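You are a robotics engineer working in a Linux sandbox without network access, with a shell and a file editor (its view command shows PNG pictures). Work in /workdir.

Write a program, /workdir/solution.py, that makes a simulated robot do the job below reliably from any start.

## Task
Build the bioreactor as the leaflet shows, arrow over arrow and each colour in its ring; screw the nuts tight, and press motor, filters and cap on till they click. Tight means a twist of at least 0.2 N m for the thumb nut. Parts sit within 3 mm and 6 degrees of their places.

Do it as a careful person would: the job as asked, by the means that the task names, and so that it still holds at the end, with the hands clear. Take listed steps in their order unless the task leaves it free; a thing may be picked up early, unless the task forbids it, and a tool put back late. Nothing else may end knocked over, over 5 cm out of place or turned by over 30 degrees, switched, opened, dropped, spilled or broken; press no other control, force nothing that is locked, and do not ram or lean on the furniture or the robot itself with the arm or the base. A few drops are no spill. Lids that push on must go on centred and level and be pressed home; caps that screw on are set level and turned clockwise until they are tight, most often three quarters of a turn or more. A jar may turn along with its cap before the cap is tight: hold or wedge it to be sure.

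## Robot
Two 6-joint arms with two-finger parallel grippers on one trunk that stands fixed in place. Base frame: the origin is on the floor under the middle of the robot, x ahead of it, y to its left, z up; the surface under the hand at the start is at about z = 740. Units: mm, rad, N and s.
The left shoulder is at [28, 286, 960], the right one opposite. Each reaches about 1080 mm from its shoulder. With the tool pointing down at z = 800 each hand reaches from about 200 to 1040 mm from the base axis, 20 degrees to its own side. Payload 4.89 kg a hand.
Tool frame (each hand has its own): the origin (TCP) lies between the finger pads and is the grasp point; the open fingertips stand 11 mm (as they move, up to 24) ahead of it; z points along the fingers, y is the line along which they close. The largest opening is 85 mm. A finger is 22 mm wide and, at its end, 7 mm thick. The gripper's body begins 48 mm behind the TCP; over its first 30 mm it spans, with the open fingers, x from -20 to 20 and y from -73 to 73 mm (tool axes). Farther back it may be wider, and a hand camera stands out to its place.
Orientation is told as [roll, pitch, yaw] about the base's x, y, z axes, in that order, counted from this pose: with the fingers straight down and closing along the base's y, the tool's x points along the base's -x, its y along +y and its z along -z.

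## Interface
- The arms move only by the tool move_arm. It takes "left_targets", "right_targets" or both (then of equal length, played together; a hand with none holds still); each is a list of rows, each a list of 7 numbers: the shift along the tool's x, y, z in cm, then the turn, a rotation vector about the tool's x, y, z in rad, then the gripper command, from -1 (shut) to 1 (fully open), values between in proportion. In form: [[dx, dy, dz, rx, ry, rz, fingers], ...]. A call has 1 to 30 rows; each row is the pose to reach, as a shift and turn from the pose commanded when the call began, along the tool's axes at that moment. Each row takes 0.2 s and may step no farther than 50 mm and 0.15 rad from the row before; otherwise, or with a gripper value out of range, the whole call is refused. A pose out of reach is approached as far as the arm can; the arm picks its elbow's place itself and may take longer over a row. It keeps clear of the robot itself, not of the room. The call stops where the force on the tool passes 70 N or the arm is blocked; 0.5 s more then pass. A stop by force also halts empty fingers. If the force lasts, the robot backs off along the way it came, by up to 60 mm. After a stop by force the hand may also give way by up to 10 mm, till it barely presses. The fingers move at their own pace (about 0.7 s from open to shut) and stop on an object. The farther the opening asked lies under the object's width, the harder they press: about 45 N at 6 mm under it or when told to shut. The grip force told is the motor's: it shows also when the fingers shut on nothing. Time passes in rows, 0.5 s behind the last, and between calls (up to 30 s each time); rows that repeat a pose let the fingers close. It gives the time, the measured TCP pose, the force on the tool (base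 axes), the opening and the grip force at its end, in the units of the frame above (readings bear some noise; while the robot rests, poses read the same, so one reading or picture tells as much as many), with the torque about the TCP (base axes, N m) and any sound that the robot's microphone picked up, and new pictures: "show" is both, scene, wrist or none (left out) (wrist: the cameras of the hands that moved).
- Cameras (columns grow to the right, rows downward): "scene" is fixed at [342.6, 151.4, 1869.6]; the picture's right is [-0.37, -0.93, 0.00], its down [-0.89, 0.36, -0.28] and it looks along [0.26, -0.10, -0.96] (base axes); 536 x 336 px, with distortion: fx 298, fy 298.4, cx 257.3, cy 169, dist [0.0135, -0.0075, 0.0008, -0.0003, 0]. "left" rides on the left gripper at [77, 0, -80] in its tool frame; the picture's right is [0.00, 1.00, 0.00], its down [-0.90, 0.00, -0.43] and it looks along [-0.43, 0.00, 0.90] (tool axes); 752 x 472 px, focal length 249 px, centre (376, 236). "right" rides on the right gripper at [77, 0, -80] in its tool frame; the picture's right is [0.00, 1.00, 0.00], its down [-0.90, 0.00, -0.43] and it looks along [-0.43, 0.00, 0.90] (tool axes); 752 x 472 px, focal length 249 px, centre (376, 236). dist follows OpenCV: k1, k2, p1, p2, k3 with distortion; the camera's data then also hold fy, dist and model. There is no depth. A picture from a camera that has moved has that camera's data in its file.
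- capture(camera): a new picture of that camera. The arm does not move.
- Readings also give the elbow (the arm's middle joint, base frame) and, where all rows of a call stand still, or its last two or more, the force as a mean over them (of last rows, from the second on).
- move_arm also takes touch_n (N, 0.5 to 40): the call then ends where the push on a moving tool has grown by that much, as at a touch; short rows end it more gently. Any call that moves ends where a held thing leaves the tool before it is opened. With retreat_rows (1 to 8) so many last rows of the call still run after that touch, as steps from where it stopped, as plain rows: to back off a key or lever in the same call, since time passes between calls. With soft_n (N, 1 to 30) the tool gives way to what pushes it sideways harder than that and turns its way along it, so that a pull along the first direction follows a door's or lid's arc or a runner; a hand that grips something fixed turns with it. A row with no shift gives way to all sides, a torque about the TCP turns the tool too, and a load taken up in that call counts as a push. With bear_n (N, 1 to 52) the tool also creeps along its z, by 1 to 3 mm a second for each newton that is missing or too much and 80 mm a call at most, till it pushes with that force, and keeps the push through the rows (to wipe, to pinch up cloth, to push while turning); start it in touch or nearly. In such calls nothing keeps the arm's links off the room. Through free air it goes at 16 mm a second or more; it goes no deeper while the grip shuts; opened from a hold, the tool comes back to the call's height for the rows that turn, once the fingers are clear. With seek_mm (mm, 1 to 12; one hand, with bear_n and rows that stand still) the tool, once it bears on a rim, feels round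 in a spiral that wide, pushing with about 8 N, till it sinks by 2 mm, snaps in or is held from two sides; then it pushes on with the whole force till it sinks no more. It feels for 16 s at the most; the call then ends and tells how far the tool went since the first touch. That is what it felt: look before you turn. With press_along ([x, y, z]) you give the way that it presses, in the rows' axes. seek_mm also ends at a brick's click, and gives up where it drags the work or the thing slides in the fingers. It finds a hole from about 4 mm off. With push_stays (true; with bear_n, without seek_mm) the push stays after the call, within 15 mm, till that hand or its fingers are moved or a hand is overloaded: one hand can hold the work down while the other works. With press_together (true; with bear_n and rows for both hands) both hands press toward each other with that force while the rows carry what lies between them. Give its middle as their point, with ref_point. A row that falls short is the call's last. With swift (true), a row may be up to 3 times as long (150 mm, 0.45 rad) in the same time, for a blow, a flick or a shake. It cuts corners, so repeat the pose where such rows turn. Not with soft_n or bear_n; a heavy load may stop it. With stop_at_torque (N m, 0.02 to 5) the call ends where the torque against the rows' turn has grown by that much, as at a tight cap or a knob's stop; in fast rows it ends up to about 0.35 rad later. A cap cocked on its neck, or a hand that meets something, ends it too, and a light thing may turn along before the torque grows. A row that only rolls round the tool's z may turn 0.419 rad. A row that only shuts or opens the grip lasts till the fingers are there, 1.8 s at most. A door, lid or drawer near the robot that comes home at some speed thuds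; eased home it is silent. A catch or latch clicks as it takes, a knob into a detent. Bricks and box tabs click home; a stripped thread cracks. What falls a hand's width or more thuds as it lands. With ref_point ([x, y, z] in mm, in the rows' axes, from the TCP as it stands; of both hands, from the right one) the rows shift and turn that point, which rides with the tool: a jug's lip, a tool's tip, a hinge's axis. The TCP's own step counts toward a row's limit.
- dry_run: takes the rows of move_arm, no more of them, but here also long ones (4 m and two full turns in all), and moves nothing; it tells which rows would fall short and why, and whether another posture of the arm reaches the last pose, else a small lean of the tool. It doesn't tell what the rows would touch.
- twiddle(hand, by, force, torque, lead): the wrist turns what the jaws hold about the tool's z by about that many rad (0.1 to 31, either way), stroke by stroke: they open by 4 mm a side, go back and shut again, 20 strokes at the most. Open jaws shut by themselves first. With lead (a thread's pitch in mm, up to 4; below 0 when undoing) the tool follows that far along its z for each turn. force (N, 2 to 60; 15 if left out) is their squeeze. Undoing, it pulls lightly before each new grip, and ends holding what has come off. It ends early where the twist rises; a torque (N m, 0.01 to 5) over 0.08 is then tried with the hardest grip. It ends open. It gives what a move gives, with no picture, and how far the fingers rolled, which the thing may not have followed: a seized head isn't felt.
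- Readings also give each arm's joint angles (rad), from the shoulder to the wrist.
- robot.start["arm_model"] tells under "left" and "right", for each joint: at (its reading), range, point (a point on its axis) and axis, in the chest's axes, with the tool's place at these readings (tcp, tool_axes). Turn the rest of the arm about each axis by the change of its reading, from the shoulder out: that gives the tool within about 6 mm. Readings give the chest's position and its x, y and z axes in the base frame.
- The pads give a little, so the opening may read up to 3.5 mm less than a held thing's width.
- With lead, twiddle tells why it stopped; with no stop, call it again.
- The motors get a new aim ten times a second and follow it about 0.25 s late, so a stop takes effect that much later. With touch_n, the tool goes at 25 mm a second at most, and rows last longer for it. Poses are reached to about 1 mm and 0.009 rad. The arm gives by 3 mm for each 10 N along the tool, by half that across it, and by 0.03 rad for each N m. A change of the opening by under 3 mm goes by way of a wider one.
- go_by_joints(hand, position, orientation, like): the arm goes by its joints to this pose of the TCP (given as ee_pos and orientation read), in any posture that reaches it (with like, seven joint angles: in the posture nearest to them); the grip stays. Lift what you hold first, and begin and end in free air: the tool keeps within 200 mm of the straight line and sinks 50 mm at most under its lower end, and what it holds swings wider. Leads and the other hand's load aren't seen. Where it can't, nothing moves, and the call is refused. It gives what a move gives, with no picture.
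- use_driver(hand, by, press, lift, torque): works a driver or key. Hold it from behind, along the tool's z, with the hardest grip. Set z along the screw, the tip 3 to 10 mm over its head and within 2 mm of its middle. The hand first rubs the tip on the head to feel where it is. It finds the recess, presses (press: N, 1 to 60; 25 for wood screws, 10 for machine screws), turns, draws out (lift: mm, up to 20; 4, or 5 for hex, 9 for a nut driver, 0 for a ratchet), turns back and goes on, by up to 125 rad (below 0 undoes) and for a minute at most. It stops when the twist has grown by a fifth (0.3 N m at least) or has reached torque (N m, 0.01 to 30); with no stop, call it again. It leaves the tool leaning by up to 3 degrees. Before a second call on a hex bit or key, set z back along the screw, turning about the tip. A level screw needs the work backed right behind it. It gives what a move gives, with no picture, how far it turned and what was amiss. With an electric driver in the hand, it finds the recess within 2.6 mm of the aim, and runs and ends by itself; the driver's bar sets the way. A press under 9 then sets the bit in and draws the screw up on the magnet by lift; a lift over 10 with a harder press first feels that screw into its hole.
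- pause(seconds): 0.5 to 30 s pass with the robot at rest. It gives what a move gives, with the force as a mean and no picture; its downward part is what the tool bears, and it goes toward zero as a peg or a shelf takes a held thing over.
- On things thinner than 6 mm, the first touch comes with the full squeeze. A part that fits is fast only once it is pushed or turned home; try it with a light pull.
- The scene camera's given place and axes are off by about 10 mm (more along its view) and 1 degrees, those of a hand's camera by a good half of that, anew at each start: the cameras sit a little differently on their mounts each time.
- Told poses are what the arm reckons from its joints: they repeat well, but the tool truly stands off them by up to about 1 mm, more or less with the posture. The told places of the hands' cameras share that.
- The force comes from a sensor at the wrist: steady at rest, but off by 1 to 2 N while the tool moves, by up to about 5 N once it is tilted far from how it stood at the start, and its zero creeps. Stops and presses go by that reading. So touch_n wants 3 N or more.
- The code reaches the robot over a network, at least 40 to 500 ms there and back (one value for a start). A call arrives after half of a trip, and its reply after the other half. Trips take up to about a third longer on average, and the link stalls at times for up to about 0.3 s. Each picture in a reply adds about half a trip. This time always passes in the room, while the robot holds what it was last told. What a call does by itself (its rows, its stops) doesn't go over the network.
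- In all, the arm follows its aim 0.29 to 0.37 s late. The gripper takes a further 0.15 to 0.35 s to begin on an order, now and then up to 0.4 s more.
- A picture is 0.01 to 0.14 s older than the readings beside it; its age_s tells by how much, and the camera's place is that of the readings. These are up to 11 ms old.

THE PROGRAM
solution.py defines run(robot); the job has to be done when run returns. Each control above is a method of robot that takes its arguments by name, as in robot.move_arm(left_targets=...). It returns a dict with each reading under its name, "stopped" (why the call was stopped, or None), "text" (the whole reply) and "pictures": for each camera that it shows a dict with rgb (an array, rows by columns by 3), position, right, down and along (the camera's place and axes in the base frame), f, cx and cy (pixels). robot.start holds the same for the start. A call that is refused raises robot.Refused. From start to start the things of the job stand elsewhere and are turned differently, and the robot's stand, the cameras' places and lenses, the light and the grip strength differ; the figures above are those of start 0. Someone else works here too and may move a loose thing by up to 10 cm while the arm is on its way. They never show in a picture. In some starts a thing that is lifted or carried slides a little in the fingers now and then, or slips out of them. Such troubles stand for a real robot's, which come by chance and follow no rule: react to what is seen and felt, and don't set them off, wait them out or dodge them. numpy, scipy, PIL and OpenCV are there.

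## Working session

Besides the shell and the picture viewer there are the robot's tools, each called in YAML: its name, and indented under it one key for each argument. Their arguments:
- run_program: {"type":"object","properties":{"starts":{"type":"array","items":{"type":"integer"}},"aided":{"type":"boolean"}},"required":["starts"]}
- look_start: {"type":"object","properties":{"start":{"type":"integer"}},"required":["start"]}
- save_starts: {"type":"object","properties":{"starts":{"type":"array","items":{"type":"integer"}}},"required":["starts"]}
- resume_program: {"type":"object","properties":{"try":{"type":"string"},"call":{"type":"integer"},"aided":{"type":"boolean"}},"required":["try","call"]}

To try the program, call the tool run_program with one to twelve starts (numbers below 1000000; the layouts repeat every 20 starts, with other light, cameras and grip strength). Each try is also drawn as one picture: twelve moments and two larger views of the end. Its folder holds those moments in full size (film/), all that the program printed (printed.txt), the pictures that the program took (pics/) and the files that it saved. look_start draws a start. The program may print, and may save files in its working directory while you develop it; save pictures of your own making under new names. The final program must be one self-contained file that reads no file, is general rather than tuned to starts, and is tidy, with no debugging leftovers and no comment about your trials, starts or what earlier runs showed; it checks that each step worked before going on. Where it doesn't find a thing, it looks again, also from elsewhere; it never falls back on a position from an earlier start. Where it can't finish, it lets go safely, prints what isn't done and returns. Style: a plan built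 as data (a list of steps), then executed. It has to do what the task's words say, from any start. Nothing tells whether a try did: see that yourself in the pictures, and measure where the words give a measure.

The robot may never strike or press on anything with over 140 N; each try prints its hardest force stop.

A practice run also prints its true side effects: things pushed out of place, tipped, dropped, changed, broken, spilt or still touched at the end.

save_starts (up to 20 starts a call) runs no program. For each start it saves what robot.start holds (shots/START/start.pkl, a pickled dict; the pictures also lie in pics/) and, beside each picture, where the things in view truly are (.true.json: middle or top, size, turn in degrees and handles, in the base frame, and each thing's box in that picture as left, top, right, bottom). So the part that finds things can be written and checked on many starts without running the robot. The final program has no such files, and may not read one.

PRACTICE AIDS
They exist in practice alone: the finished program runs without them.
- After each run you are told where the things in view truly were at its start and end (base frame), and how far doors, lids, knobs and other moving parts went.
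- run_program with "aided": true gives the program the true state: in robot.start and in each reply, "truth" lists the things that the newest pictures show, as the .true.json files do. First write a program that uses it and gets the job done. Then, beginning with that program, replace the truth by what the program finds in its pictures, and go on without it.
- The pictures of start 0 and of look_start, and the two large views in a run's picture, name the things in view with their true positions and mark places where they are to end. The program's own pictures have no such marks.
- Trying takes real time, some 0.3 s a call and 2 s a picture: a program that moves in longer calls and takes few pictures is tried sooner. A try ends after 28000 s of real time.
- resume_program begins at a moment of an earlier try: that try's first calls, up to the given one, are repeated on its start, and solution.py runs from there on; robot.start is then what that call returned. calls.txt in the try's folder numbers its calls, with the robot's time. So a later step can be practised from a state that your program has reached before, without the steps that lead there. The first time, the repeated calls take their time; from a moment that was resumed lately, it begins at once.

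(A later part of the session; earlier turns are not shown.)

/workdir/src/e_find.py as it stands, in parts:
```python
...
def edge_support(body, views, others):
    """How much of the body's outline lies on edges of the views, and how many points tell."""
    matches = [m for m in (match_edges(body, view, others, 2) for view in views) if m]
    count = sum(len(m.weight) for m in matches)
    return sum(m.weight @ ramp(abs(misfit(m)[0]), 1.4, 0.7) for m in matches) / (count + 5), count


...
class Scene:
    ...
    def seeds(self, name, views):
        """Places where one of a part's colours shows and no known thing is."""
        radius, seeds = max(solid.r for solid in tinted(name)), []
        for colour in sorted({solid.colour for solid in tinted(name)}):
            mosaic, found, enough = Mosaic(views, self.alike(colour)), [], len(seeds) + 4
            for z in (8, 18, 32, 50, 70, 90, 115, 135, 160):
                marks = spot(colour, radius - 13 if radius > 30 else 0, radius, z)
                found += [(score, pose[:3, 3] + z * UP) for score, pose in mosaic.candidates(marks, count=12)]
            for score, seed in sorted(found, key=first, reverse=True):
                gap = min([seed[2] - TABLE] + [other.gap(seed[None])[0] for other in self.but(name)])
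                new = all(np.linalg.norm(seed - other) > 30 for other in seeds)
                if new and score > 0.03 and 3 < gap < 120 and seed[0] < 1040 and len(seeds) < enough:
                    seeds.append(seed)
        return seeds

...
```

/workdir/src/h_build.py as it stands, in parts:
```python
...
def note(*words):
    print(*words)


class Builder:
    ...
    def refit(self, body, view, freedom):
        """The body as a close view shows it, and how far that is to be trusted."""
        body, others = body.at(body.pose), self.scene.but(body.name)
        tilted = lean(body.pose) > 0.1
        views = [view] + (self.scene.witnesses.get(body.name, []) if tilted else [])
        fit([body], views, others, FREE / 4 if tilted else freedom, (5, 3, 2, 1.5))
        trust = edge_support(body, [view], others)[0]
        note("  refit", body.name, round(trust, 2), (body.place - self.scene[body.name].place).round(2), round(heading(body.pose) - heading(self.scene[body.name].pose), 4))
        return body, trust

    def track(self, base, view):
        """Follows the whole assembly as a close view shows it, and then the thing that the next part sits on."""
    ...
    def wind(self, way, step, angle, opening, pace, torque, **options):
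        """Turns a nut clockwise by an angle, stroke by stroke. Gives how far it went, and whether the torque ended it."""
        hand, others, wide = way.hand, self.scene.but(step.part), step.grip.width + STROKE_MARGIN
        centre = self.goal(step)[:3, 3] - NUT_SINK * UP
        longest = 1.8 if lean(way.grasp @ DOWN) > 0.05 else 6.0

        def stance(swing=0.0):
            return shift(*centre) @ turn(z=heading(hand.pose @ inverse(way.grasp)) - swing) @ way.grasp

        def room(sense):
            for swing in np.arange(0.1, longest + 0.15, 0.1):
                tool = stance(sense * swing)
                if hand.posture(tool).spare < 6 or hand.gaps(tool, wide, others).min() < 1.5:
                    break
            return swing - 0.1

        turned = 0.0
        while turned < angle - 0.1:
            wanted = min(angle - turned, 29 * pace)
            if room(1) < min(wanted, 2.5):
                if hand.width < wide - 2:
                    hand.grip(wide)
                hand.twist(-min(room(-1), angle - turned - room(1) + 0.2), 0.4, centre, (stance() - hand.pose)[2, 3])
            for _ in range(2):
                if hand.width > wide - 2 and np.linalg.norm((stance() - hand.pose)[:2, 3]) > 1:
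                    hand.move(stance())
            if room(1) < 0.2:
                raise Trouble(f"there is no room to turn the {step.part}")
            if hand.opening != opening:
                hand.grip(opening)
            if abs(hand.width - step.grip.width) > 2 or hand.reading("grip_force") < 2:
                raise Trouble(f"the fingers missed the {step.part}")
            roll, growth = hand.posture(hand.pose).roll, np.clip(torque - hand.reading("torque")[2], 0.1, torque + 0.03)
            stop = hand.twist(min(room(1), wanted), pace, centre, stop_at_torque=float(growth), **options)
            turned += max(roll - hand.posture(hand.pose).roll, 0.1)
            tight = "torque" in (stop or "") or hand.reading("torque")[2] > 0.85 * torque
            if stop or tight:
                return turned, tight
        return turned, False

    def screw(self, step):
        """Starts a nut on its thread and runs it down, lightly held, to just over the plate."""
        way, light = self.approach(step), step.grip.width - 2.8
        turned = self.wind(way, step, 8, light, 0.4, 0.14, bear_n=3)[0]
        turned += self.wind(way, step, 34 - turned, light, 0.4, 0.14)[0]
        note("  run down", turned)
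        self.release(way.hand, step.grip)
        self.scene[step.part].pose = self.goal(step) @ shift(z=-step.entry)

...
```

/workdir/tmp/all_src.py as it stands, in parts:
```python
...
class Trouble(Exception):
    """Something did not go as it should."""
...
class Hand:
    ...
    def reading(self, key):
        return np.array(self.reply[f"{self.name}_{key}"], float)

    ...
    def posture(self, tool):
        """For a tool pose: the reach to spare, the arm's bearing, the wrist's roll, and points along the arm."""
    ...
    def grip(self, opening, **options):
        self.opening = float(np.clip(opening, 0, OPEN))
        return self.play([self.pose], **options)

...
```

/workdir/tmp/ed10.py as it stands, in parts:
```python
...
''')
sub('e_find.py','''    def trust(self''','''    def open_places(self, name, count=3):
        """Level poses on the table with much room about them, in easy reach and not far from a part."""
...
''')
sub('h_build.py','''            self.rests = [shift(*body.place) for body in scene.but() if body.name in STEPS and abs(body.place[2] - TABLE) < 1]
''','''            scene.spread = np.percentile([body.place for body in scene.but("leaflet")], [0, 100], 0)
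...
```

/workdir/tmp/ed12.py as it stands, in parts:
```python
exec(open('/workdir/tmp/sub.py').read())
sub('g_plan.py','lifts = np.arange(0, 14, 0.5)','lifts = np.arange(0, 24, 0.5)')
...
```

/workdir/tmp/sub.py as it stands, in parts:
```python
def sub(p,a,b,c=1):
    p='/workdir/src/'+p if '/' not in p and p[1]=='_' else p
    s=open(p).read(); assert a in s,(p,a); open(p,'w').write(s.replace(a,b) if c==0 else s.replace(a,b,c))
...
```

```bash
cd /workdir && cp -r src tmp/src_016 && cat tmp/sub.py && python3 - <<'E'
exec(open('/workdir/tmp/sub.py').read())
sub('e_find.py',"seed[0] < 1040","seed[0] < 1100")
sub('h_build.py','''        """The body as a close view shows it, and how far that is to be trusted."""''','''        """The body as a close view shows it, and how far that is to be trusted; a view that hides it tells nothing against it."""''')
sub('h_build.py','''        trust = edge_support(body, [view], others)[0]
        note("  refit", body.name, round(trust, 2),''','''        trust, count = edge_support(body, [view], others)
        note("  refit", body.name, round(trust, 2), count,''')
sub('h_build.py','''        return body, trust

    def track''','''        return body, trust if count > 12 else 1.0

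    def track''')
sub('h_build.py','''        """Turns a nut clockwise by an angle, stroke by stroke. Gives how far it went, and whether the torque ended it."""''',
'''        """Turns a nut clockwise by an angle, stroke by stroke. Gives how far it went, and whether the torque ended it.

        Two strokes that end under strain end it too: the nut then holds all that the fingers can give.
        """''')
sub('h_build.py','''        turned = 0.0
        while turned < angle - 0.1:''','''        turned, strained = 0.0, 0
        while turned < angle - 0.1:''')
sub('h_build.py','''            turned += max(roll - hand.posture(hand.pose).roll, 0.1)
            tight = "torque" in (stop or "") or hand.reading("torque")[2] > 0.85 * torque
            if stop or tight:
                return turned, tight
        return turned, False
''','''            if hand.reading("torque")[2] > 0.67 * torque:
                strained += 1
            else:
                turned += max(roll - hand.posture(hand.pose).roll, 0.1)
            if "torque" in (stop or "") or strained == 2:
                return turned, True
            if stop and "left the tool" not in stop:
                raise Trouble(f"turning the {step.part} was stopped: {stop}")
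        return turned, False
''')
sub('h_build.py',"step.grip.width - 2.8","step.grip.width - 3.1")
E
grep -h "STOP=" runs/01[0-6]*/calls.log | sed 's/.*STOP=//; s/stopped in row [0-9]*//; s/\[.*//' | cut -c1-90 | sort | uniq -c | sort -rn | head -20
```

```text
def sub(p,a,b,c=1):
    p='/workdir/src/'+p if '/' not in p and p[1]=='_' else p
    s=open(p).read(); assert a in s,(p,a); open(p,'w').write(s.replace(a,b) if c==0 else s.replace(a,b,c))
def between(p,a,b,new):
    p='/workdir/src/'+p
    s=open(p).read(); i=s.index(a); j=s.index(b,i) if b else len(s); open(p,'w').write(s[:i]+new+s[j:])
    123  (right hand): the force on the tool changed by as much as was asked
     74  (left hand): the force on the tool changed by as much as was asked
     20  (right hand): the torque grew by the amount asked
     16  (left hand): it sank and bears again, or is held from two sides 
     14  (right hand): the force on the tool changed by as much as was asked 
     13  (left hand): the torque grew by the amount asked
      8  (right hand): it sank and bears again, or is held from two sides 
      7  (left hand): the force on the tool changed by as much as was asked 
      5  (left hand): the held thing left the tool
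      2  (right hand): the held thing left the tool
      2  (left hand): the held thing left the tool 
      1  (left hand): the force on the tool passed its limit at 88 N (the readings are from after 
      1  (left hand): the force on the tool passed its limit at 83 N (the readings are from after 
```

```bash
cd /workdir && python3 mk.py wall=6000 && tail -c 300 solution.py
```

```text
t['left_ee_pos'][:2])
    _T0=_time.time()
    np.set_printoptions(precision=3,suppress=True,linewidth=170)
    _LOG=_Log(robot)
    try: _run(_LOG)
    except SystemError: pass
    except Exception: note(_tb.format_exc()); print(_tb.format_exc()[-600:])
    note('END wall',round(_time.time()-_T0))
```

run_program:
  starts: [34,35,37,38,39,36,28,31]

```text
start 34: the program ran to its end; ended at 1691 s after 534 calls; force stops 0; side effects: none; picture: runs/017_start34/film.png
truly, at the start (base frame, mm): bioreactor stand middle [712.0, 34.0, 809.0], turned 86.0 degrees; base bottle middle [547.0, -162.0, 776.0], turned 59.0 degrees; antifoam bottle middle [500.0, 54.0, 776.0], turned -173.0 degrees; glucose bottle middle [567.0, -298.0, 776.0], turned -74.0 degrees; culture vessel middle [579.0, 464.0, 785.0], turned -78.0 degrees; vessel gasket middle [567.0, 272.0, 746.0], turned 117.0 degrees; head plate middle [756.0, 350.0, 753.0], turned -90.0 degrees; acidity probe middle [733.0, -153.0, 827.0], turned -86.0 degrees; oxygen probe middle [737.0, -203.0, 827.0], turned -86.0 degrees; temperature probe middle [740.0, -253.0, 827.0], turned -86.0 degrees; gas sparger middle [743.0, -303.0, 820.0], turned -86.0 degrees; sampling pipe middle [791.0, -300.0, 826.0], turned -86.0 degrees; exhaust condenser middle [787.0, -245.0, 869.0], turned -86.0 degrees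; stirrer shaft middle [509.0, -337.0, 804.0], turned -85.0 degrees; thumb nut middle [685.0, 199.0, 748.0], turned -119.0 degrees; thumb nut middle [452.0, -35.0, 748.0], turned 112.0 degrees
truly, at the end (base frame, mm): bioreactor stand middle [712.0, 34.0, 809.0], turned 86.0 degrees; base bottle middle [769.0, 127.0, 800.0], turned 125.0 degrees; antifoam bottle middle [721.0, 130.0, 800.0], turned -157.0 degrees; glucose bottle middle [672.0, 133.0, 800.0], turned -79.0 degrees; culture vessel middle [711.0, 4.0, 809.0], turned -121.0 degrees; head plate middle [711.0, 4.0, 870.0], turned 86.0 degrees; acidity probe middle [743.0, -17.0, 848.0], turned -135.0 degrees; oxygen probe middle [746.0, 21.0, 848.0], turned -14.0 degrees; temperature probe middle [714.0, 42.0, 848.0], turned -45.0 degrees; gas sparger middle [708.0, -34.0, 841.0], turned -4.0 degrees; sampling pipe middle [680.0, 26.0, 847.0], turned -64.0 degrees; exhaust condenser middle [677.0, -12.0, 890.0], turned -64.0 degrees; stirrer shaft middle [711.0, 5.0, 849.0], turned -49.0 degrees; thumb nut middle [749.0, -58.0, 873.0], turned -123.0 degrees; thumb nut middle [757.0, 60.0, 872.0], turned -21.0 degrees; thumb nut middle [640.0, 9.0, 873.0], turned -53.0 degrees
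vessel: the vessel is not where it was
head plate: the head plate does not go in
head plate: the head plate is not where it was
head plate: the head plate is not where it was
head plate: the head plate is not where it was
head plate: the head plate is not where it was
head plate: the head plate is not where it was
The bioreactor is built.

start 35: the program ran to its end; ended at 1373 s after 452 calls; force stops 0; side effects: none; picture: runs/017_start35/film.png
truly, at the start (base frame, mm): bioreactor stand middle [598.0, 22.0, 809.0], turned -88.0 degrees; base bottle middle [434.0, -183.0, 776.0], turned -175.0 degrees; antifoam bottle middle [810.0, -226.0, 776.0], turned -128.0 degrees; glucose bottle middle [386.0, -80.0, 776.0], turned -130.0 degrees; culture vessel middle [429.0, 383.0, 785.0], turned 162.0 degrees; vessel gasket middle [418.0, 227.0, 746.0], turned 88.0 degrees; head plate middle [634.0, 343.0, 753.0], turned -18.0 degrees; acidity probe middle [621.0, -175.0, 827.0], turned -94.0 degrees; oxygen probe middle [617.0, -225.0, 827.0], turned -94.0 degrees; temperature probe middle [613.0, -275.0, 827.0], turned -94.0 degrees; gas sparger middle [609.0, -324.0, 820.0], turned -94.0 degrees; sampling pipe middle [657.0, -328.0, 826.0], turned -94.0 degrees; exhaust condenser middle [661.0, -273.0, 869.0], turned -94.0 degrees; stirrer shaft middle [792.0, -376.0, 804.0], turned -147.0 degrees; thumb nut middle [468.0, -95.0, 748.0], turned 144.0 degrees; thumb nut middle [407.0, 68.0, 748.0], turned 178.0 degrees
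truly, at the end (base frame, mm): bioreactor stand middle [598.0, 21.0, 809.0], turned -88.0 degrees; base bottle middle [552.0, -76.0, 800.0], turned -153.0 degrees; antifoam bottle middle [598.0, -75.0, 800.0], turned -131.0 degrees; glucose bottle middle [647.0, -74.0, 800.0], turned -148.0 degrees; culture vessel middle [596.0, 51.0, 809.0], turned 163.0 degrees; head plate middle [595.0, 51.0, 870.0], turned -88.0 degrees; acidity probe middle [562.0, 69.0, 848.0], turned -138.0 degrees; oxygen probe middle [563.0, 30.0, 848.0], turned -9.0 degrees; temperature probe middle [597.0, 13.0, 848.0], turned -39.0 degrees; gas sparger middle [595.0, 89.0, 841.0], turned 2.0 degrees; exhaust condenser middle [627.0, 70.0, 890.0], turned -68.0 degrees; stirrer shaft middle [595.0, 51.0, 849.0], turned -105.0 degrees; thumb nut middle [552.0, 109.0, 873.0], turned 137.0 degrees; thumb nut middle [556.0, -9.0, 872.0], turned 58.0 degrees; thumb nut middle [667.0, 54.0, 873.0], turned -116.0 degrees; stirrer motor middle [595.0, 51.0, 929.0], turned 165.0 degrees
yellow bottle: the yellow bottle slipped
cap: a move was refused: row 1 steps farther than a row can; nothing moved
The bioreactor is built.

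start 37: the program ran to its end; ended at 1187 s after 405 calls; force stops 0; side effects: none; picture: runs/017_start37/film.png
truly, at the start (base frame, mm): bioreactor stand middle [797.0, -57.0, 809.0], turned -100.0 degrees; base bottle middle [553.0, -184.0, 776.0], turned 56.0 degrees; antifoam bottle middle [644.0, -150.0, 776.0], turned -76.0 degrees; glucose bottle middle [541.0, -519.0, 776.0], turned 144.0 degrees; culture vessel middle [610.0, 366.0, 785.0], turned 23.0 degrees; vessel gasket middle [585.0, 125.0, 746.0], turned -88.0 degrees; head plate middle [809.0, 238.0, 753.0], turned -85.0 degrees; acidity probe middle [791.0, -305.0, 827.0], turned -90.0 degrees; oxygen probe middle [791.0, -355.0, 827.0], turned -90.0 degrees; temperature probe middle [791.0, -405.0, 827.0], turned -90.0 degrees; gas sparger middle [791.0, -455.0, 820.0], turned -90.0 degrees; sampling pipe middle [839.0, -455.0, 826.0], turned -90.0 degrees; exhaust condenser middle [839.0, -400.0, 869.0], turned -90.0 degrees; stirrer shaft middle [564.0, -399.0, 804.0], turned 166.0 degrees; thumb nut middle [572.0, -45.0, 748.0], turned 77.0 degrees; thumb nut middle [620.0, -47.0, 748.0], turned 160.0 degrees
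truly, at the end (base frame, mm): bioreactor stand middle [797.0, -57.0, 809.0], turned -100.0 degrees; base bottle middle [732.0, -143.0, 800.0], turned 67.0 degrees; antifoam bottle middle [780.0, -152.0, 800.0], turned -96.0 degrees; glucose bottle middle [826.0, -160.0, 800.0], turned 175.0 degrees; culture vessel middle [801.0, -28.0, 809.0], turned -7.0 degrees; head plate middle [801.0, -28.0, 870.0], turned -100.0 degrees; acidity probe middle [772.0, -4.0, 848.0], turned -130.0 degrees; oxygen probe middle [765.0, -41.0, 848.0], turned -22.0 degrees; temperature probe middle [794.0, -65.0, 848.0], turned -50.0 degrees; gas sparger middle [807.0, 10.0, 841.0], turned -9.0 degrees; sampling pipe middle [830.0, -53.0, 847.0], turned -70.0 degrees; exhaust condenser middle [836.0, -15.0, 890.0], turned -59.0 degrees; stirrer shaft middle [801.0, -28.0, 849.0], turned -164.0 degrees; thumb nut middle [750.0, -79.0, 872.0], turned -36.0 degrees; thumb nut middle [769.0, 38.0, 873.0], turned 90.0 degrees; thumb nut middle [871.0, -39.0, 873.0], turned 128.0 degrees
The bioreactor is built.

start 38: the program ran to its end; ended at 1299 s after 396 calls; force stops 0; side effects: none; picture: runs/017_start38/film.png
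truly, at the start (base frame, mm): bioreactor stand middle [670.0, -5.0, 809.0], turned -91.0 degrees; base bottle middle [513.0, -196.0, 776.0], turned 85.0 degrees; antifoam bottle middle [868.0, -212.0, 776.0], turned -33.0 degrees; glucose bottle middle [697.0, -497.0, 776.0], turned 129.0 degrees; culture vessel middle [500.0, 453.0, 785.0], turned -65.0 degrees; vessel gasket middle [467.0, 219.0, 746.0], turned -99.0 degrees; head plate middle [690.0, 306.0, 753.0], turned 3.0 degrees; acidity probe middle [681.0, -214.0, 827.0], turned -87.0 degrees; oxygen probe middle [684.0, -264.0, 827.0], turned -87.0 degrees; temperature probe middle [686.0, -313.0, 827.0], turned -87.0 degrees; gas sparger middle [688.0, -363.0, 820.0], turned -87.0 degrees; sampling pipe middle [736.0, -361.0, 826.0], turned -87.0 degrees; exhaust condenser middle [734.0, -306.0, 869.0], turned -87.0 degrees; stirrer shaft middle [444.0, -172.0, 804.0], turned -111.0 degrees; thumb nut middle [430.0, 80.0, 748.0], turned 157.0 degrees; thumb nut middle [516.0, -45.0, 748.0], turned 159.0 degrees
truly, at the end (base frame, mm): bioreactor stand middle [670.0, -5.0, 809.0], turned -91.0 degrees; base bottle middle [618.0, -100.0, 800.0], turned 104.0 degrees; antifoam bottle middle [667.0, -101.0, 800.0], turned -44.0 degrees; glucose bottle middle [714.0, -101.0, 800.0], turned 158.0 degrees; culture vessel middle [670.0, 25.0, 809.0], turned -106.0 degrees; head plate middle [669.0, 24.0, 870.0], turned -91.0 degrees; acidity probe middle [637.0, 44.0, 848.0], turned -121.0 degrees; oxygen probe middle [636.0, 6.0, 848.0], turned -11.0 degrees; temperature probe middle [669.0, -14.0, 848.0], turned -41.0 degrees; gas sparger middle [670.0, 62.0, 841.0], turned -1.0 degrees; sampling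 pipe middle [702.0, 5.0, 847.0], turned -64.0 degrees; exhaust condenser middle [703.0, 42.0, 890.0], turned -61.0 degrees; stirrer shaft middle [669.0, 24.0, 849.0], turned -82.0 degrees; thumb nut middle [629.0, 85.0, 873.0], turned 80.0 degrees; thumb nut middle [626.0, -33.0, 872.0], turned 3.0 degrees; thumb nut middle [741.0, 24.0, 873.0], turned -51.0 degrees
The bioreactor is built.

start 39: the program ran to its end; ended at 1619 s after 438 calls; force stops 0; side effects: none; picture: runs/017_start39/film.png
truly, at the start (base frame, mm): bioreactor stand middle [701.0, 43.0, 809.0], turned 93.0 degrees; base bottle middle [487.0, -146.0, 776.0], turned -178.0 degrees; antifoam bottle middle [571.0, -233.0, 776.0], turned -179.0 degrees; glucose bottle middle [664.0, -386.0, 776.0], turned -119.0 degrees; culture vessel middle [553.0, 462.0, 785.0], turned -150.0 degrees; vessel gasket middle [554.0, 278.0, 746.0], turned -81.0 degrees; head plate middle [758.0, 366.0, 753.0], turned -176.0 degrees; acidity probe middle [820.0, -193.0, 827.0], turned -56.0 degrees; oxygen probe middle [849.0, -235.0, 827.0], turned -56.0 degrees; temperature probe middle [877.0, -276.0, 827.0], turned -56.0 degrees; gas sparger middle [905.0, -317.0, 820.0], turned -56.0 degrees; sampling pipe middle [944.0, -291.0, 826.0], turned -56.0 degrees; exhaust condenser middle [914.0, -245.0, 869.0], turned -56.0 degrees; stirrer shaft middle [586.0, -465.0, 804.0], turned 48.0 degrees; thumb nut middle [517.0, 68.0, 748.0], turned -136.0 degrees; thumb nut middle [556.0, -128.0, 748.0], turned 15.0 degrees
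truly, at the end (base frame, mm): bioreactor stand middle [701.0, 43.0, 809.0], turned 93.0 degrees; base bottle middle [747.0, 140.0, 800.0], turned -105.0 degrees; antifoam bottle middle [699.0, 139.0, 800.0], turned -156.0 degrees; glucose bottle middle [651.0, 137.0, 800.0], turned -96.0 degrees; culture vessel middle [705.0, 12.0, 809.0], turned 162.0 degrees; head plate middle [704.0, 13.0, 870.0], turned 93.0 degrees; acidity probe middle [820.0, -193.0, 827.0], turned -56.0 degrees; oxygen probe middle [849.0, -235.0, 827.0], turned -56.0 degrees; temperature probe middle [877.0, -276.0, 827.0], turned -56.0 degrees; gas sparger middle [905.0, -317.0, 820.0], turned -56.0 degrees; sampling pipe middle [944.0, -291.0, 826.0], turned -56.0 degrees; exhaust condenser middle [914.0, -245.0, 869.0], turned -56.0 degrees; stirrer shaft middle [537.0, -301.0, 759.0], turned 100.0 degrees; thumb nut middle [743.0, 74.0, 872.0], turned 115.0 degrees; thumb nut middle [749.0, -44.0, 873.0], turned 10.0 degrees; thumb nut middle [633.0, 9.0, 873.0], turned 108.0 degrees
stirrer: the stirrer slipped
stirrer: the left arm fell short
stirrer: the left arm fell short
stirrer: the left arm fell short
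stirrer: the left arm fell short
stirrer: the left arm fell short
stirrer: the left arm fell short
stirrer: the left arm fell short
Not done: set stirrer, set temperature probe, set oxygen probe, set acidity probe, set sampling pipe, set sparger, set condenser, click motor, click cap, click air filter, click exhaust filter

start 36: the program ran to its end; ended at 1462 s after 458 calls; force stops 0; side effects: none; picture: runs/017_start36/film.png
truly, at the start (base frame, mm): bioreactor stand middle [823.0, -52.0, 809.0], turned -86.0 degrees; base bottle middle [662.0, -115.0, 776.0], turned 145.0 degrees; antifoam bottle middle [667.0, -246.0, 776.0], turned -100.0 degrees; glucose bottle middle [656.0, -187.0, 776.0], turned 147.0 degrees; culture vessel middle [655.0, 375.0, 785.0], turned -91.0 degrees; vessel gasket middle [644.0, 194.0, 746.0], turned -98.0 degrees; head plate middle [840.0, 262.0, 753.0], turned 163.0 degrees; acidity probe middle [844.0, -255.0, 827.0], turned -97.0 degrees; oxygen probe middle [838.0, -305.0, 827.0], turned -97.0 degrees; temperature probe middle [833.0, -354.0, 827.0], turned -97.0 degrees; gas sparger middle [827.0, -404.0, 820.0], turned -97.0 degrees; sampling pipe middle [874.0, -409.0, 826.0], turned -97.0 degrees; exhaust condenser middle [881.0, -355.0, 869.0], turned -97.0 degrees; stirrer shaft middle [753.0, -500.0, 804.0], turned -163.0 degrees; thumb nut middle [686.0, -39.0, 748.0], turned -113.0 degrees; thumb nut middle [952.0, 67.0, 748.0], turned 88.0 degrees
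truly, at the end (base frame, mm): bioreactor stand middle [823.0, -52.0, 809.0], turned -86.0 degrees; base bottle middle [780.0, -151.0, 800.0], turned 160.0 degrees; antifoam bottle middle [828.0, -148.0, 800.0], turned -56.0 degrees; glucose bottle middle [875.0, -145.0, 800.0], turned 140.0 degrees; culture vessel middle [820.0, -23.0, 809.0], turned -106.0 degrees; vessel gasket middle [820.0, -24.0, 852.0], turned -123.0 degrees; head plate middle [819.0, -23.0, 870.0], turned -86.0 degrees; acidity probe middle [785.0, -6.0, 848.0], turned -127.0 degrees; oxygen probe middle [787.0, -45.0, 848.0], turned -6.0 degrees; temperature probe middle [822.0, -61.0, 848.0], turned -36.0 degrees; gas sparger middle [816.0, 14.0, 841.0], turned 4.0 degrees; sampling pipe middle [854.0, -40.0, 847.0], turned -165.0 degrees; exhaust condenser middle [851.0, -2.0, 890.0], turned -54.0 degrees; stirrer shaft middle [820.0, -23.0, 849.0], turned -118.0 degrees; thumb nut middle [782.0, -84.0, 872.0], turned 112.0 degrees; thumb nut middle [773.0, 33.0, 873.0], turned 128.0 degrees
The bioreactor is built.

start 28: the program ran to its end; ended at 1271 s after 428 calls; force stops 0; side effects: none; picture: runs/017_start28/film.png
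truly, at the start (base frame, mm): bioreactor stand middle [762.0, 15.0, 809.0], turned -90.0 degrees; base bottle middle [630.0, -266.0, 776.0], turned -170.0 degrees; antifoam bottle middle [557.0, -129.0, 776.0], turned 34.0 degrees; glucose bottle middle [605.0, -365.0, 776.0], turned -87.0 degrees; culture vessel middle [601.0, 426.0, 785.0], turned -82.0 degrees; vessel gasket middle [591.0, 230.0, 746.0], turned -13.0 degrees; head plate middle [776.0, 387.0, 753.0], turned 0.0 degrees; acidity probe middle [791.0, -205.0, 827.0], turned -90.0 degrees; oxygen probe middle [791.0, -255.0, 827.0], turned -90.0 degrees; temperature probe middle [791.0, -305.0, 827.0], turned -90.0 degrees; gas sparger middle [791.0, -355.0, 820.0], turned -90.0 degrees; sampling pipe middle [839.0, -355.0, 826.0], turned -90.0 degrees; exhaust condenser middle [839.0, -300.0, 869.0], turned -90.0 degrees; stirrer shaft middle [958.0, -168.0, 804.0], turned 57.0 degrees; thumb nut middle [739.0, 189.0, 748.0], turned -18.0 degrees; thumb nut middle [930.0, -45.0, 748.0], turned 146.0 degrees
truly, at the end (base frame, mm): bioreactor stand middle [762.0, 15.0, 809.0], turned -90.0 degrees; base bottle middle [712.0, -80.0, 800.0], turned -140.0 degrees; antifoam bottle middle [760.0, -81.0, 800.0], turned 14.0 degrees; glucose bottle middle [808.0, -80.0, 800.0], turned -67.0 degrees; culture vessel middle [761.0, 45.0, 809.0], turned -121.0 degrees; head plate middle [760.0, 44.0, 870.0], turned -90.0 degrees; acidity probe middle [727.0, 64.0, 848.0], turned -131.0 degrees; oxygen probe middle [727.0, 25.0, 848.0], turned -11.0 degrees; temperature probe middle [761.0, 6.0, 848.0], turned -40.0 degrees; gas sparger middle [760.0, 82.0, 841.0], turned 0.0 degrees; sampling pipe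 middle [793.0, 26.0, 847.0], turned -59.0 degrees; exhaust condenser middle [793.0, 63.0, 890.0], turned -60.0 degrees; stirrer shaft middle [760.0, 44.0, 849.0], turned 77.0 degrees; thumb nut middle [832.0, 45.0, 873.0], turned -41.0 degrees; thumb nut middle [718.0, 104.0, 873.0], turned 37.0 degrees; thumb nut middle [719.0, -14.0, 872.0], turned 50.0 degrees
The bioreactor is built.

start 31: the program ran to its end; ended at 1292 s after 424 calls; force stops 0; side effects: none; picture: runs/017_start31/film.png
truly, at the start (base frame, mm): bioreactor stand middle [675.0, 16.0, 809.0], turned -91.0 degrees; base bottle middle [508.0, -196.0, 776.0], turned 42.0 degrees; antifoam bottle middle [447.0, 53.0, 776.0], turned 136.0 degrees; glucose bottle middle [494.0, -407.0, 776.0], turned -40.0 degrees; culture vessel middle [469.0, 493.0, 785.0], turned -92.0 degrees; vessel gasket middle [660.0, 253.0, 746.0], turned 67.0 degrees; head plate middle [640.0, 456.0, 753.0], turned 4.0 degrees; acidity probe middle [665.0, -232.0, 827.0], turned -85.0 degrees; oxygen probe middle [669.0, -282.0, 827.0], turned -85.0 degrees; temperature probe middle [673.0, -331.0, 827.0], turned -85.0 degrees; gas sparger middle [677.0, -381.0, 820.0], turned -85.0 degrees; sampling pipe middle [725.0, -377.0, 826.0], turned -85.0 degrees; exhaust condenser middle [720.0, -322.0, 869.0], turned -85.0 degrees; stirrer shaft middle [670.0, -180.0, 813.0], turned 114.0 degrees; thumb nut middle [454.0, 242.0, 748.0], turned -58.0 degrees; thumb nut middle [494.0, -44.0, 748.0], turned 7.0 degrees
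truly, at the end (base frame, mm): bioreactor stand middle [675.0, 16.0, 809.0], turned -91.0 degrees; base bottle middle [625.0, -79.0, 800.0], turned 61.0 degrees; antifoam bottle middle [673.0, -79.0, 800.0], turned 135.0 degrees; glucose bottle middle [721.0, -81.0, 800.0], turned -11.0 degrees; culture vessel middle [674.0, 47.0, 809.0], turned -122.0 degrees; head plate middle [674.0, 45.0, 870.0], turned -91.0 degrees; acidity probe middle [641.0, 64.0, 848.0], turned -120.0 degrees; oxygen probe middle [641.0, 27.0, 848.0], turned -11.0 degrees; temperature probe middle [674.0, 7.0, 848.0], turned -41.0 degrees; gas sparger middle [674.0, 84.0, 841.0], turned -1.0 degrees; sampling pipe middle [707.0, 26.0, 847.0], turned -61.0 degrees; exhaust condenser middle [707.0, 64.0, 890.0], turned -50.0 degrees; stirrer shaft middle [674.0, 46.0, 849.0], turned 47.0 degrees; thumb nut middle [632.0, -13.0, 872.0], turned 178.0 degrees; thumb nut middle [633.0, 105.0, 873.0], turned -26.0 degrees; thumb nut middle [746.0, 45.0, 873.0], turned 16.0 degrees
air filter: the air filter is not where it was
The bioreactor is built.
```

```bash
cd /workdir; ./lg 017_start39 "step stirrer" "END" -v | cut -c1-250 | head -50; grep -n "w=85" runs/017_start39/calls.log | tail -32 | head -24 | cut -c1-220
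```

```text
 >> step stirrer right 4.4 pitch 0
#261 r P n=12 [-12.75,11.93,13.62,0,0,0.17,-0.01] -> t=844.0 p=[586.2,-463.5,923.2] o=[-0.004,0.002,-0.349] F=[0.0,-0.1,0.5] Tz=0.03 w=41.6 g=0.0
 >> refit stirrer 0.62 171 [ 0.24 -0.35 -0. ] -0.3491
#262 r P touch_n=5 n=12 [-0.02,-0.03,5.65,0,0,0,-0.01] -> t=847.5 p=[586.0,-464.4,866.7] o=[0.005,0.002,-0.349] F=[0.2,-0.3,0.9] Tz=0.02 w=41.6 g=0.2
 >> refit stirrer 0.58 222 [ 0.13 -0.32 -0. ] -0.3491
#263 r n=1 [0,0,0,0,0,0,-1.0] -> t=850.0 p=[586.0,-464.4,866.9] o=[0.005,0.002,-0.349] F=[0.3,-0.3,0.7] Tz=0.02 w=29.7 g=36.5
#264 r n=3 [0,0.01,-2.5,0,0,0,-1.0] -> t=851.5 p=[585.8,-464.1,892.1] o=[0.005,0.002,-0.349] F=[0.5,-0.3,-1.0] Tz=-0.01 w=29.7 g=36.5
#265 r P n=20 [5.17,48.99,-13.0,0.01,0,-0.75,-1.0] -> t=855.6 p=[669.3,-128.8,1045.3] o=[-0.009,0.004,0.176] F=[0.3,0.3,0.3] Tz=0.0 w=0.0 g=29.9 STOP=17 the held thing left the tool ['heard: thud']
 >> PRINT stirrer: the stirrer slipped
#266 r P n=6 [0.02,-0.05,-5.5,0,0,0,-1.0] -> t=858.0 p=[668.7,-132.1,1099.8] o=[-0.009,0.005,0.171] F=[0.1,-0.4,-0.1] Tz=-0.02 w=0.0 g=29.7
 >> STATE 266 survey cpu 118 wall 1966
 >> locate stirrer [(0.06), (0.0)] [704.6 13.4 784.5] 1
 >> search stirrer 0.56 [ 600.9 -287. 764.3] 92
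 >> close [(0.61), (0.47)] [ 599.4 -290.5 755.2] 87
 >> STATE 284 stirrer cpu 132 wall 2058
 >> step stirrer left 15.5 pitch 24
#286 l n=27 [10.23,-73.3,-0.04,-1.22,0.28,2.44,-0.01] -> t=952.3 p=[466.0,-179.2,1062.0] o=[0.0,0.929,-2.513] F=[-2.1,0.8,-1.6] Tz=-0.22 w=41.6 g=0.0
#287 l P n=14 [-23.2,10.86,8.21,-0.4,0.16,0.25,-0.01] -> t=954.8 p=[471.0,-309.9,1031.2] o=[0.004,1.094,-2.988] F=[-2.7,0.7,-2.3] Tz=-0.1 w=41.6 g=0.0 ['left hand out of reach, approached as far as the arm can: row 8 (row 8: the a
#288 l P n=8 [-18.28,-0.01,9.59,0,0,0,-0.01] -> t=956.3 p=[472.0,-310.3,1031.4] o=[0.005,1.094,-2.986] F=[-2.9,1.6,-2.1] Tz=-0.22 w=41.6 g=0.1 ['left hand out of reach, approached as far as the arm can: row 2 (row 2: the arm would
 >> PRINT stirrer: the left arm fell short
 >> STATE 288 survey cpu 134 wall 2080
 >> locate stirrer [(0.06), (-0.03)] [705.2 13.3 784. ] 0
 >> search stirrer 0.62 [ 600.1 -291.8 754. ] 87
 >> close [(0.57), (0.49)] [ 599.3 -290.4 754.8] 87
 >> STATE 308 stirrer cpu 149 wall 2177
 >> step stirrer left 15.5 pitch 24
#310 l n=27 [10.28,-73.32,0,-1.22,0.28,2.44,-0.01] -> t=1059.7 p=[464.0,-178.9,1059.5] o=[-0.005,0.925,-2.519] F=[-1.6,1.8,-1.8] Tz=-0.27 w=42.0 g=0.1
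#311 l P n=14 [-23.2,10.85,8.28,-0.4,0.16,0.25,-0.01] -> t=1062.2 p=[468.0,-309.6,1030.2] o=[0.0,1.091,-2.99] F=[-3.2,1.4,-1.8] Tz=-0.21 w=42.0 g=0.2 ['left hand out of reach, approached as far as the arm can: row 8 (row 8: the ar
#312 l P n=8 [-18.02,0.1,9.85,0,0,0,-0.01] -> t=1063.7 p=[473.0,-309.9,1028.8] o=[0.002,1.091,-2.988] F=[-2.4,0.5,-2.1] Tz=-0.09 w=42.0 g=0.1 ['left hand out of reach, approached as far as the arm can: row 2 (row 2: the arm would 
 >> PRINT stirrer: the left arm fell short
 >> STATE 312 survey cpu 150 wall 2195
 >> locate stirrer [(0.06), (-0.03)] [705.3 13.5 784. ] 1
 >> search stirrer 0.59 [ 600.4 -290.5 757.6] 88
 >> close [(0.57), (0.5)] [ 599.5 -289.3 757.1] 88
 >> STATE 332 stirrer cpu 165 wall 2291
 >> step stirrer left 16.4 pitch 36
#334 l n=26 [10.62,-75.36,-0.34,-1.07,0.2,2.56,-0.01] -> t=1168.2 p=[466.5,-201.0,1060.7] o=[-0.003,0.794,-2.581] F=[-0.6,1.5,-1.7] Tz=-0.17 w=42.3 g=0.2
#335 l P n=13 [-20.31,9.48,12.38,-0.3,0.11,0.26,-0.01] -> t=1170.9 p=[470.6,-310.9,948.2] o=[0.002,0.907,-2.978] F=[-2.6,0.8,-1.6] Tz=-0.12 w=42.3 g=0.1 ['left hand out of reach, approached as far as the arm can: row 9 (row 9: the
#336 l P n=6 [-9.25,-0.03,7.56,0,0,0,-0.01] -> t=1172.4 p=[473.3,-309.7,939.8] o=[0.002,0.907,-2.978] F=[-2.3,0.8,-1.1] Tz=-0.11 w=42.3 g=0.1 ['left hand out of reach, approached as far as the arm can: row 2 (row 2: the arm would 
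 >> PRINT stirrer: the left arm fell short
#337 l P n=6 [4.33,0.01,-3.39,0,0,0,-0.01] -> t=1174.6 p=[473.3,-309.6,994.6] o=[0.0,0.906,-2.979] F=[-2.3,0.6,-1.9] Tz=-0.09 w=42.3 g=0.0
 >> STATE 337 survey cpu 167 wall 2312
#339 l n=30 [10.97,-75.48,3.39,1.36,-0.21,-2.43,1.0] -> t=1183.2 p=[443.3,450.6,1060.7] o=[0.0,0.119,-0.222] F=[0.2,0.4,0.4] Tz=0.01 w=84.7 g=0.1
#340 l n=6 [2.8,10.58,0.32,0.02,-0.11,-0.4,1.0] -> t=1185.3 p=[439.4,559.3,1061.2] o=[-0.002,0.0,0.173] F=[0.2,-0.4,0.1] Tz=0.0 w=84.7 g=0.1
#348 l P n=11 [-29.18,-19.24,0.16,0,0,0.52,1.0] -> t=1216.1 p=[760.5,420.4,1059.2] o=[0.002,0.002,-0.343] F=[-0.8,-0.1,0.2] Tz=0.02 w=84.7 g=0.0
#349 l P n=13 [-9.32,-23.26,-0.15,0,0,1.23,1.0] -> t=1219.9 p=[769.1,170.2,1060.0] o=[-0.002,0.004,-1.574] F=[-0.4,-0.8,0.0] Tz=0.01 w=84.7 g=0.1
#350 l P n=15 [-2.11,-24.9,2.04,0,0,-1.57,1.0] -> t=1224.0 p=[520.2,150.3,1039.8] o=[-0.003,-0.003,-0.005] F=[0.3,-0.2,0.3] Tz=0.03 w=84.7 g=0.1
#351 l P n=15 [-7.91,15.01,-0.04,0,0,-1.58,1.0] -> t=1228.1 p=[599.5,300.4,1039.8] o=[0.002,0.0,1.571] F=[-0.6,-0.2,-0.3] Tz=0.01 w=84.7 g=0.0
#352 l P n=13 [-17.96,7.95,0,0,0,1.4,1.0] -> t=1231.9 p=[518.6,479.5,1039.7] o=[-0.002,0.0,0.182] F=[0.1,-0.8,0.2] Tz=0.02 w=84.7 g=0.1
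 >> locate stirrer [(0.06), (-0.03)] [705.1 13.3 783.7] 1
666:#400 l show=wrist n=15 [-2.08,-25.13,2.08,0,0,-1.57,1.0] -> t=1444.7 p=[519.9,148.3,1039.5] o=[-0.002,-0.005,0.005] F=[0.0,0.1,0.3] T=[-0.01,0.01,0.03] w=85.0 g=0.0
667:#401 l show=wrist n=15 [-8.09,15.13,-0.04,-0.01,0,-1.57,1.0] -> t=1448.8 p=[600.0,300.7,1039.6] o=[0.004,0.002,1.571] F=[-0.2,0.3,-0.1] T=[-0.06,-0.01,0.01] w=85.0 g=0.0
668:#402 l show=wrist n=14 [-17.93,8.0,-0.04,0,0,1.4,1.0] -> t=1452.7 p=[519.3,480.0,1040.6] o=[0.0,-0.003,0.176] F=[-0.6,0.0,0.4] T=[0.0,-0.09,0.01] w=85.0 g=0.1
685:#403 l  n=7 [6.4,9.26,-1.96,0,0,0,1.0] -> t=1464.1 p=[440.3,559.8,1060.1] o=[0.0,-0.003,0.176] F=[-0.1,0.3,-0.1] T=[-0.05,-0.02,0.01] w=85.0 g=0.0
686:#404 r show=wrist n=26 [-5.1,27.2,22.89,0,0,2.21,1.0] -> t=1470.4 p=[537.6,-300.3,832.0] o=[0.0,-0.002,-2.388] F=[0.0,-0.3,1.0] T=[0.06,0.02,0.03] w=85.0 g=0.1
687:#405 r show=wrist n=13 [-0.06,0.03,0.03,0,0,-1.57,1.0] -> t=1474.1 p=[537.1,-301.3,832.1] o=[0.003,-0.003,-0.813] F=[0.8,-0.2,0.5] T=[0.05,0.13,0.01] w=85.0 g=0.1
688:#406 r show=wrist n=13 [0.01,0.04,0.04,0,0,-1.57,1.0] -> t=1477.8 p=[537.1,-301.4,831.4] o=[0.003,-0.004,0.75] F=[0.5,-0.6,0.5] T=[0.1,0.07,0.01] w=85.0 g=0.1
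689:#407 r show=wrist n=13 [-0.05,0.01,-0.03,0,0.01,-1.58,1.0] -> t=1481.5 p=[537.2,-300.9,831.4] o=[0.002,0.002,2.328] F=[0.7,-0.3,0.7] T=[0.05,0.09,0.01] w=85.0 g=0.0
693:#408 r  n=29 [12.2,24.91,-22.79,0,0,2.5,1.0] -> t=1491.0 p=[441.5,-560.1,1060.2] o=[0.0,0.002,-0.175] F=[0.3,-0.1,0.7] T=[0.04,0.06,0.02] w=85.0 g=0.1
700:#413 r show=wrist n=1 [0,0,0,0,0,0,1.0] -> t=1505.3 p=[441.5,-560.0,1060.2] o=[0.0,0.002,-0.175] F=[0.5,-0.1,0.6] T=[0.03,0.08,0.0] w=85.0 g=0.1
701:#414 l  n=30 [10.11,-73.17,2.0,1.34,-0.24,-2.35,1.0] -> t=1512.6 p=[442.9,426.1,1058.5] o=[-0.002,0.136,-0.313] F=[-0.1,0.0,-0.2] T=[0.02,0.01,0.01] w=85.0 g=0.1
702:#415 l  n=7 [4.64,12.66,0.65,0.03,-0.14,-0.49,1.0] -> t=1514.9 p=[437.5,560.1,1058.5] o=[-0.003,-0.002,0.175] F=[-0.1,0.0,0.0] T=[0.02,0.0,0.01] w=85.0 g=0.0
703:#416 r show=wrist n=12 [-0.94,39.77,2.02,0,0,-0.17,1.0] -> t=1518.3 p=[519.0,-169.6,1039.8] o=[-0.002,0.0,0.0] F=[1.1,-0.9,0.9] T=[0.15,0.16,0.02] w=85.0 g=0.0
704:#417 r show=wrist n=14 [-26.1,-2.04,-2.02,0,0,-1.4,1.0] -> t=1522.2 p=[780.2,-189.4,1059.8] o=[0.002,0.003,1.395] F=[0.4,-0.4,0.3] T=[0.05,0.08,0.01] w=85.0 g=0.1
705:#418 r show=wrist n=12 [17.54,-10.21,3.01,0,0,-1.22,1.0] -> t=1525.7 p=[849.8,-380.0,1029.9] o=[-0.004,-0.002,2.622] F=[0.7,-0.5,0.8] T=[0.07,0.09,0.02] w=85.0 g=0.0
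706:#419 r show=wrist n=23 [-2.71,7.31,-1.03,0,0.01,2.62,1.0] -> t=1531.5 p=[790.6,-429.6,1039.4] o=[-0.002,-0.004,0.0] F=[0.5,-0.2,0.4] T=[0.07,0.09,0.02] w=85.0 g=0.0
707:#420 r show=wrist n=16 [17.06,14.96,-0.16,0,0,1.57,1.0] -> t=1535.8 p=[619.9,-279.7,1040.5] o=[-0.006,-0.002,-1.571] F=[0.8,-0.6,0.5] T=[0.1,0.11,0.01] w=85.0 g=0.1
708:#421 r show=wrist n=13 [-20.03,-9.99,0.15,-0.01,0,-1.31,1.0] -> t=1539.6 p=[520.2,-480.3,1039.5] o=[0.002,-0.007,-0.263] F=[0.9,-0.4,0.3] T=[0.09,0.15,0.01] w=85.0 g=0.2
709:#422 r  n=7 [5.66,-9.78,-2.11,0,0.01,-0.09,1.0] -> t=1542.1 p=[439.6,-559.9,1059.5] o=[0.002,0.002,-0.18] F=[0.8,-0.3,0.6] T=[0.07,0.13,0.02] w=85.0 g=0.0
710:#423 l show=wrist n=12 [-29.32,-19.41,-0.03,0,0,0.52,1.0] -> t=1545.5 p=[760.4,420.5,1058.6] o=[0.0,0.0,-0.345] F=[-0.9,0.0,-0.3] T=[0.01,-0.11,0.01] w=85.0 g=0.1
711:#424 l show=wrist n=13 [-9.38,-23.25,-0.14,0,0,1.23,1.0] -> t=1549.2 p=[769.6,170.5,1060.3] o=[-0.004,-0.002,-1.573] F=[-0.7,0.0,0.4] T=[0.0,-0.08,0.0] w=85.0 g=0.1
712:#425 l show=wrist n=15 [-2.1,-24.95,2.13,0,0,-1.57,1.0] -> t=1553.4 p=[519.9,150.5,1039.5] o=[0.002,0.0,0.0] F=[-0.6,-0.4,0.7] T=[0.07,-0.08,0.02] w=85.0 g=0.0
713:#426 l show=wrist n=15 [-8.01,14.95,-0.02,0,0,-1.57,1.0] -> t=1557.5 p=[600.5,299.3,1039.8] o=[0.0,-0.002,1.569] F=[-0.4,-0.3,0.3] T=[0.04,-0.05,0.01] w=85.0 g=0.1
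714:#427 l show=wrist n=13 [-18.06,8.08,0.02,0,0,1.39,1.0] -> t=1561.2 p=[519.6,480.2,1039.9] o=[0.0,-0.004,0.178] F=[-0.2,0.7,0.5] T=[-0.09,-0.03,0.01] w=85.0 g=0.1
```

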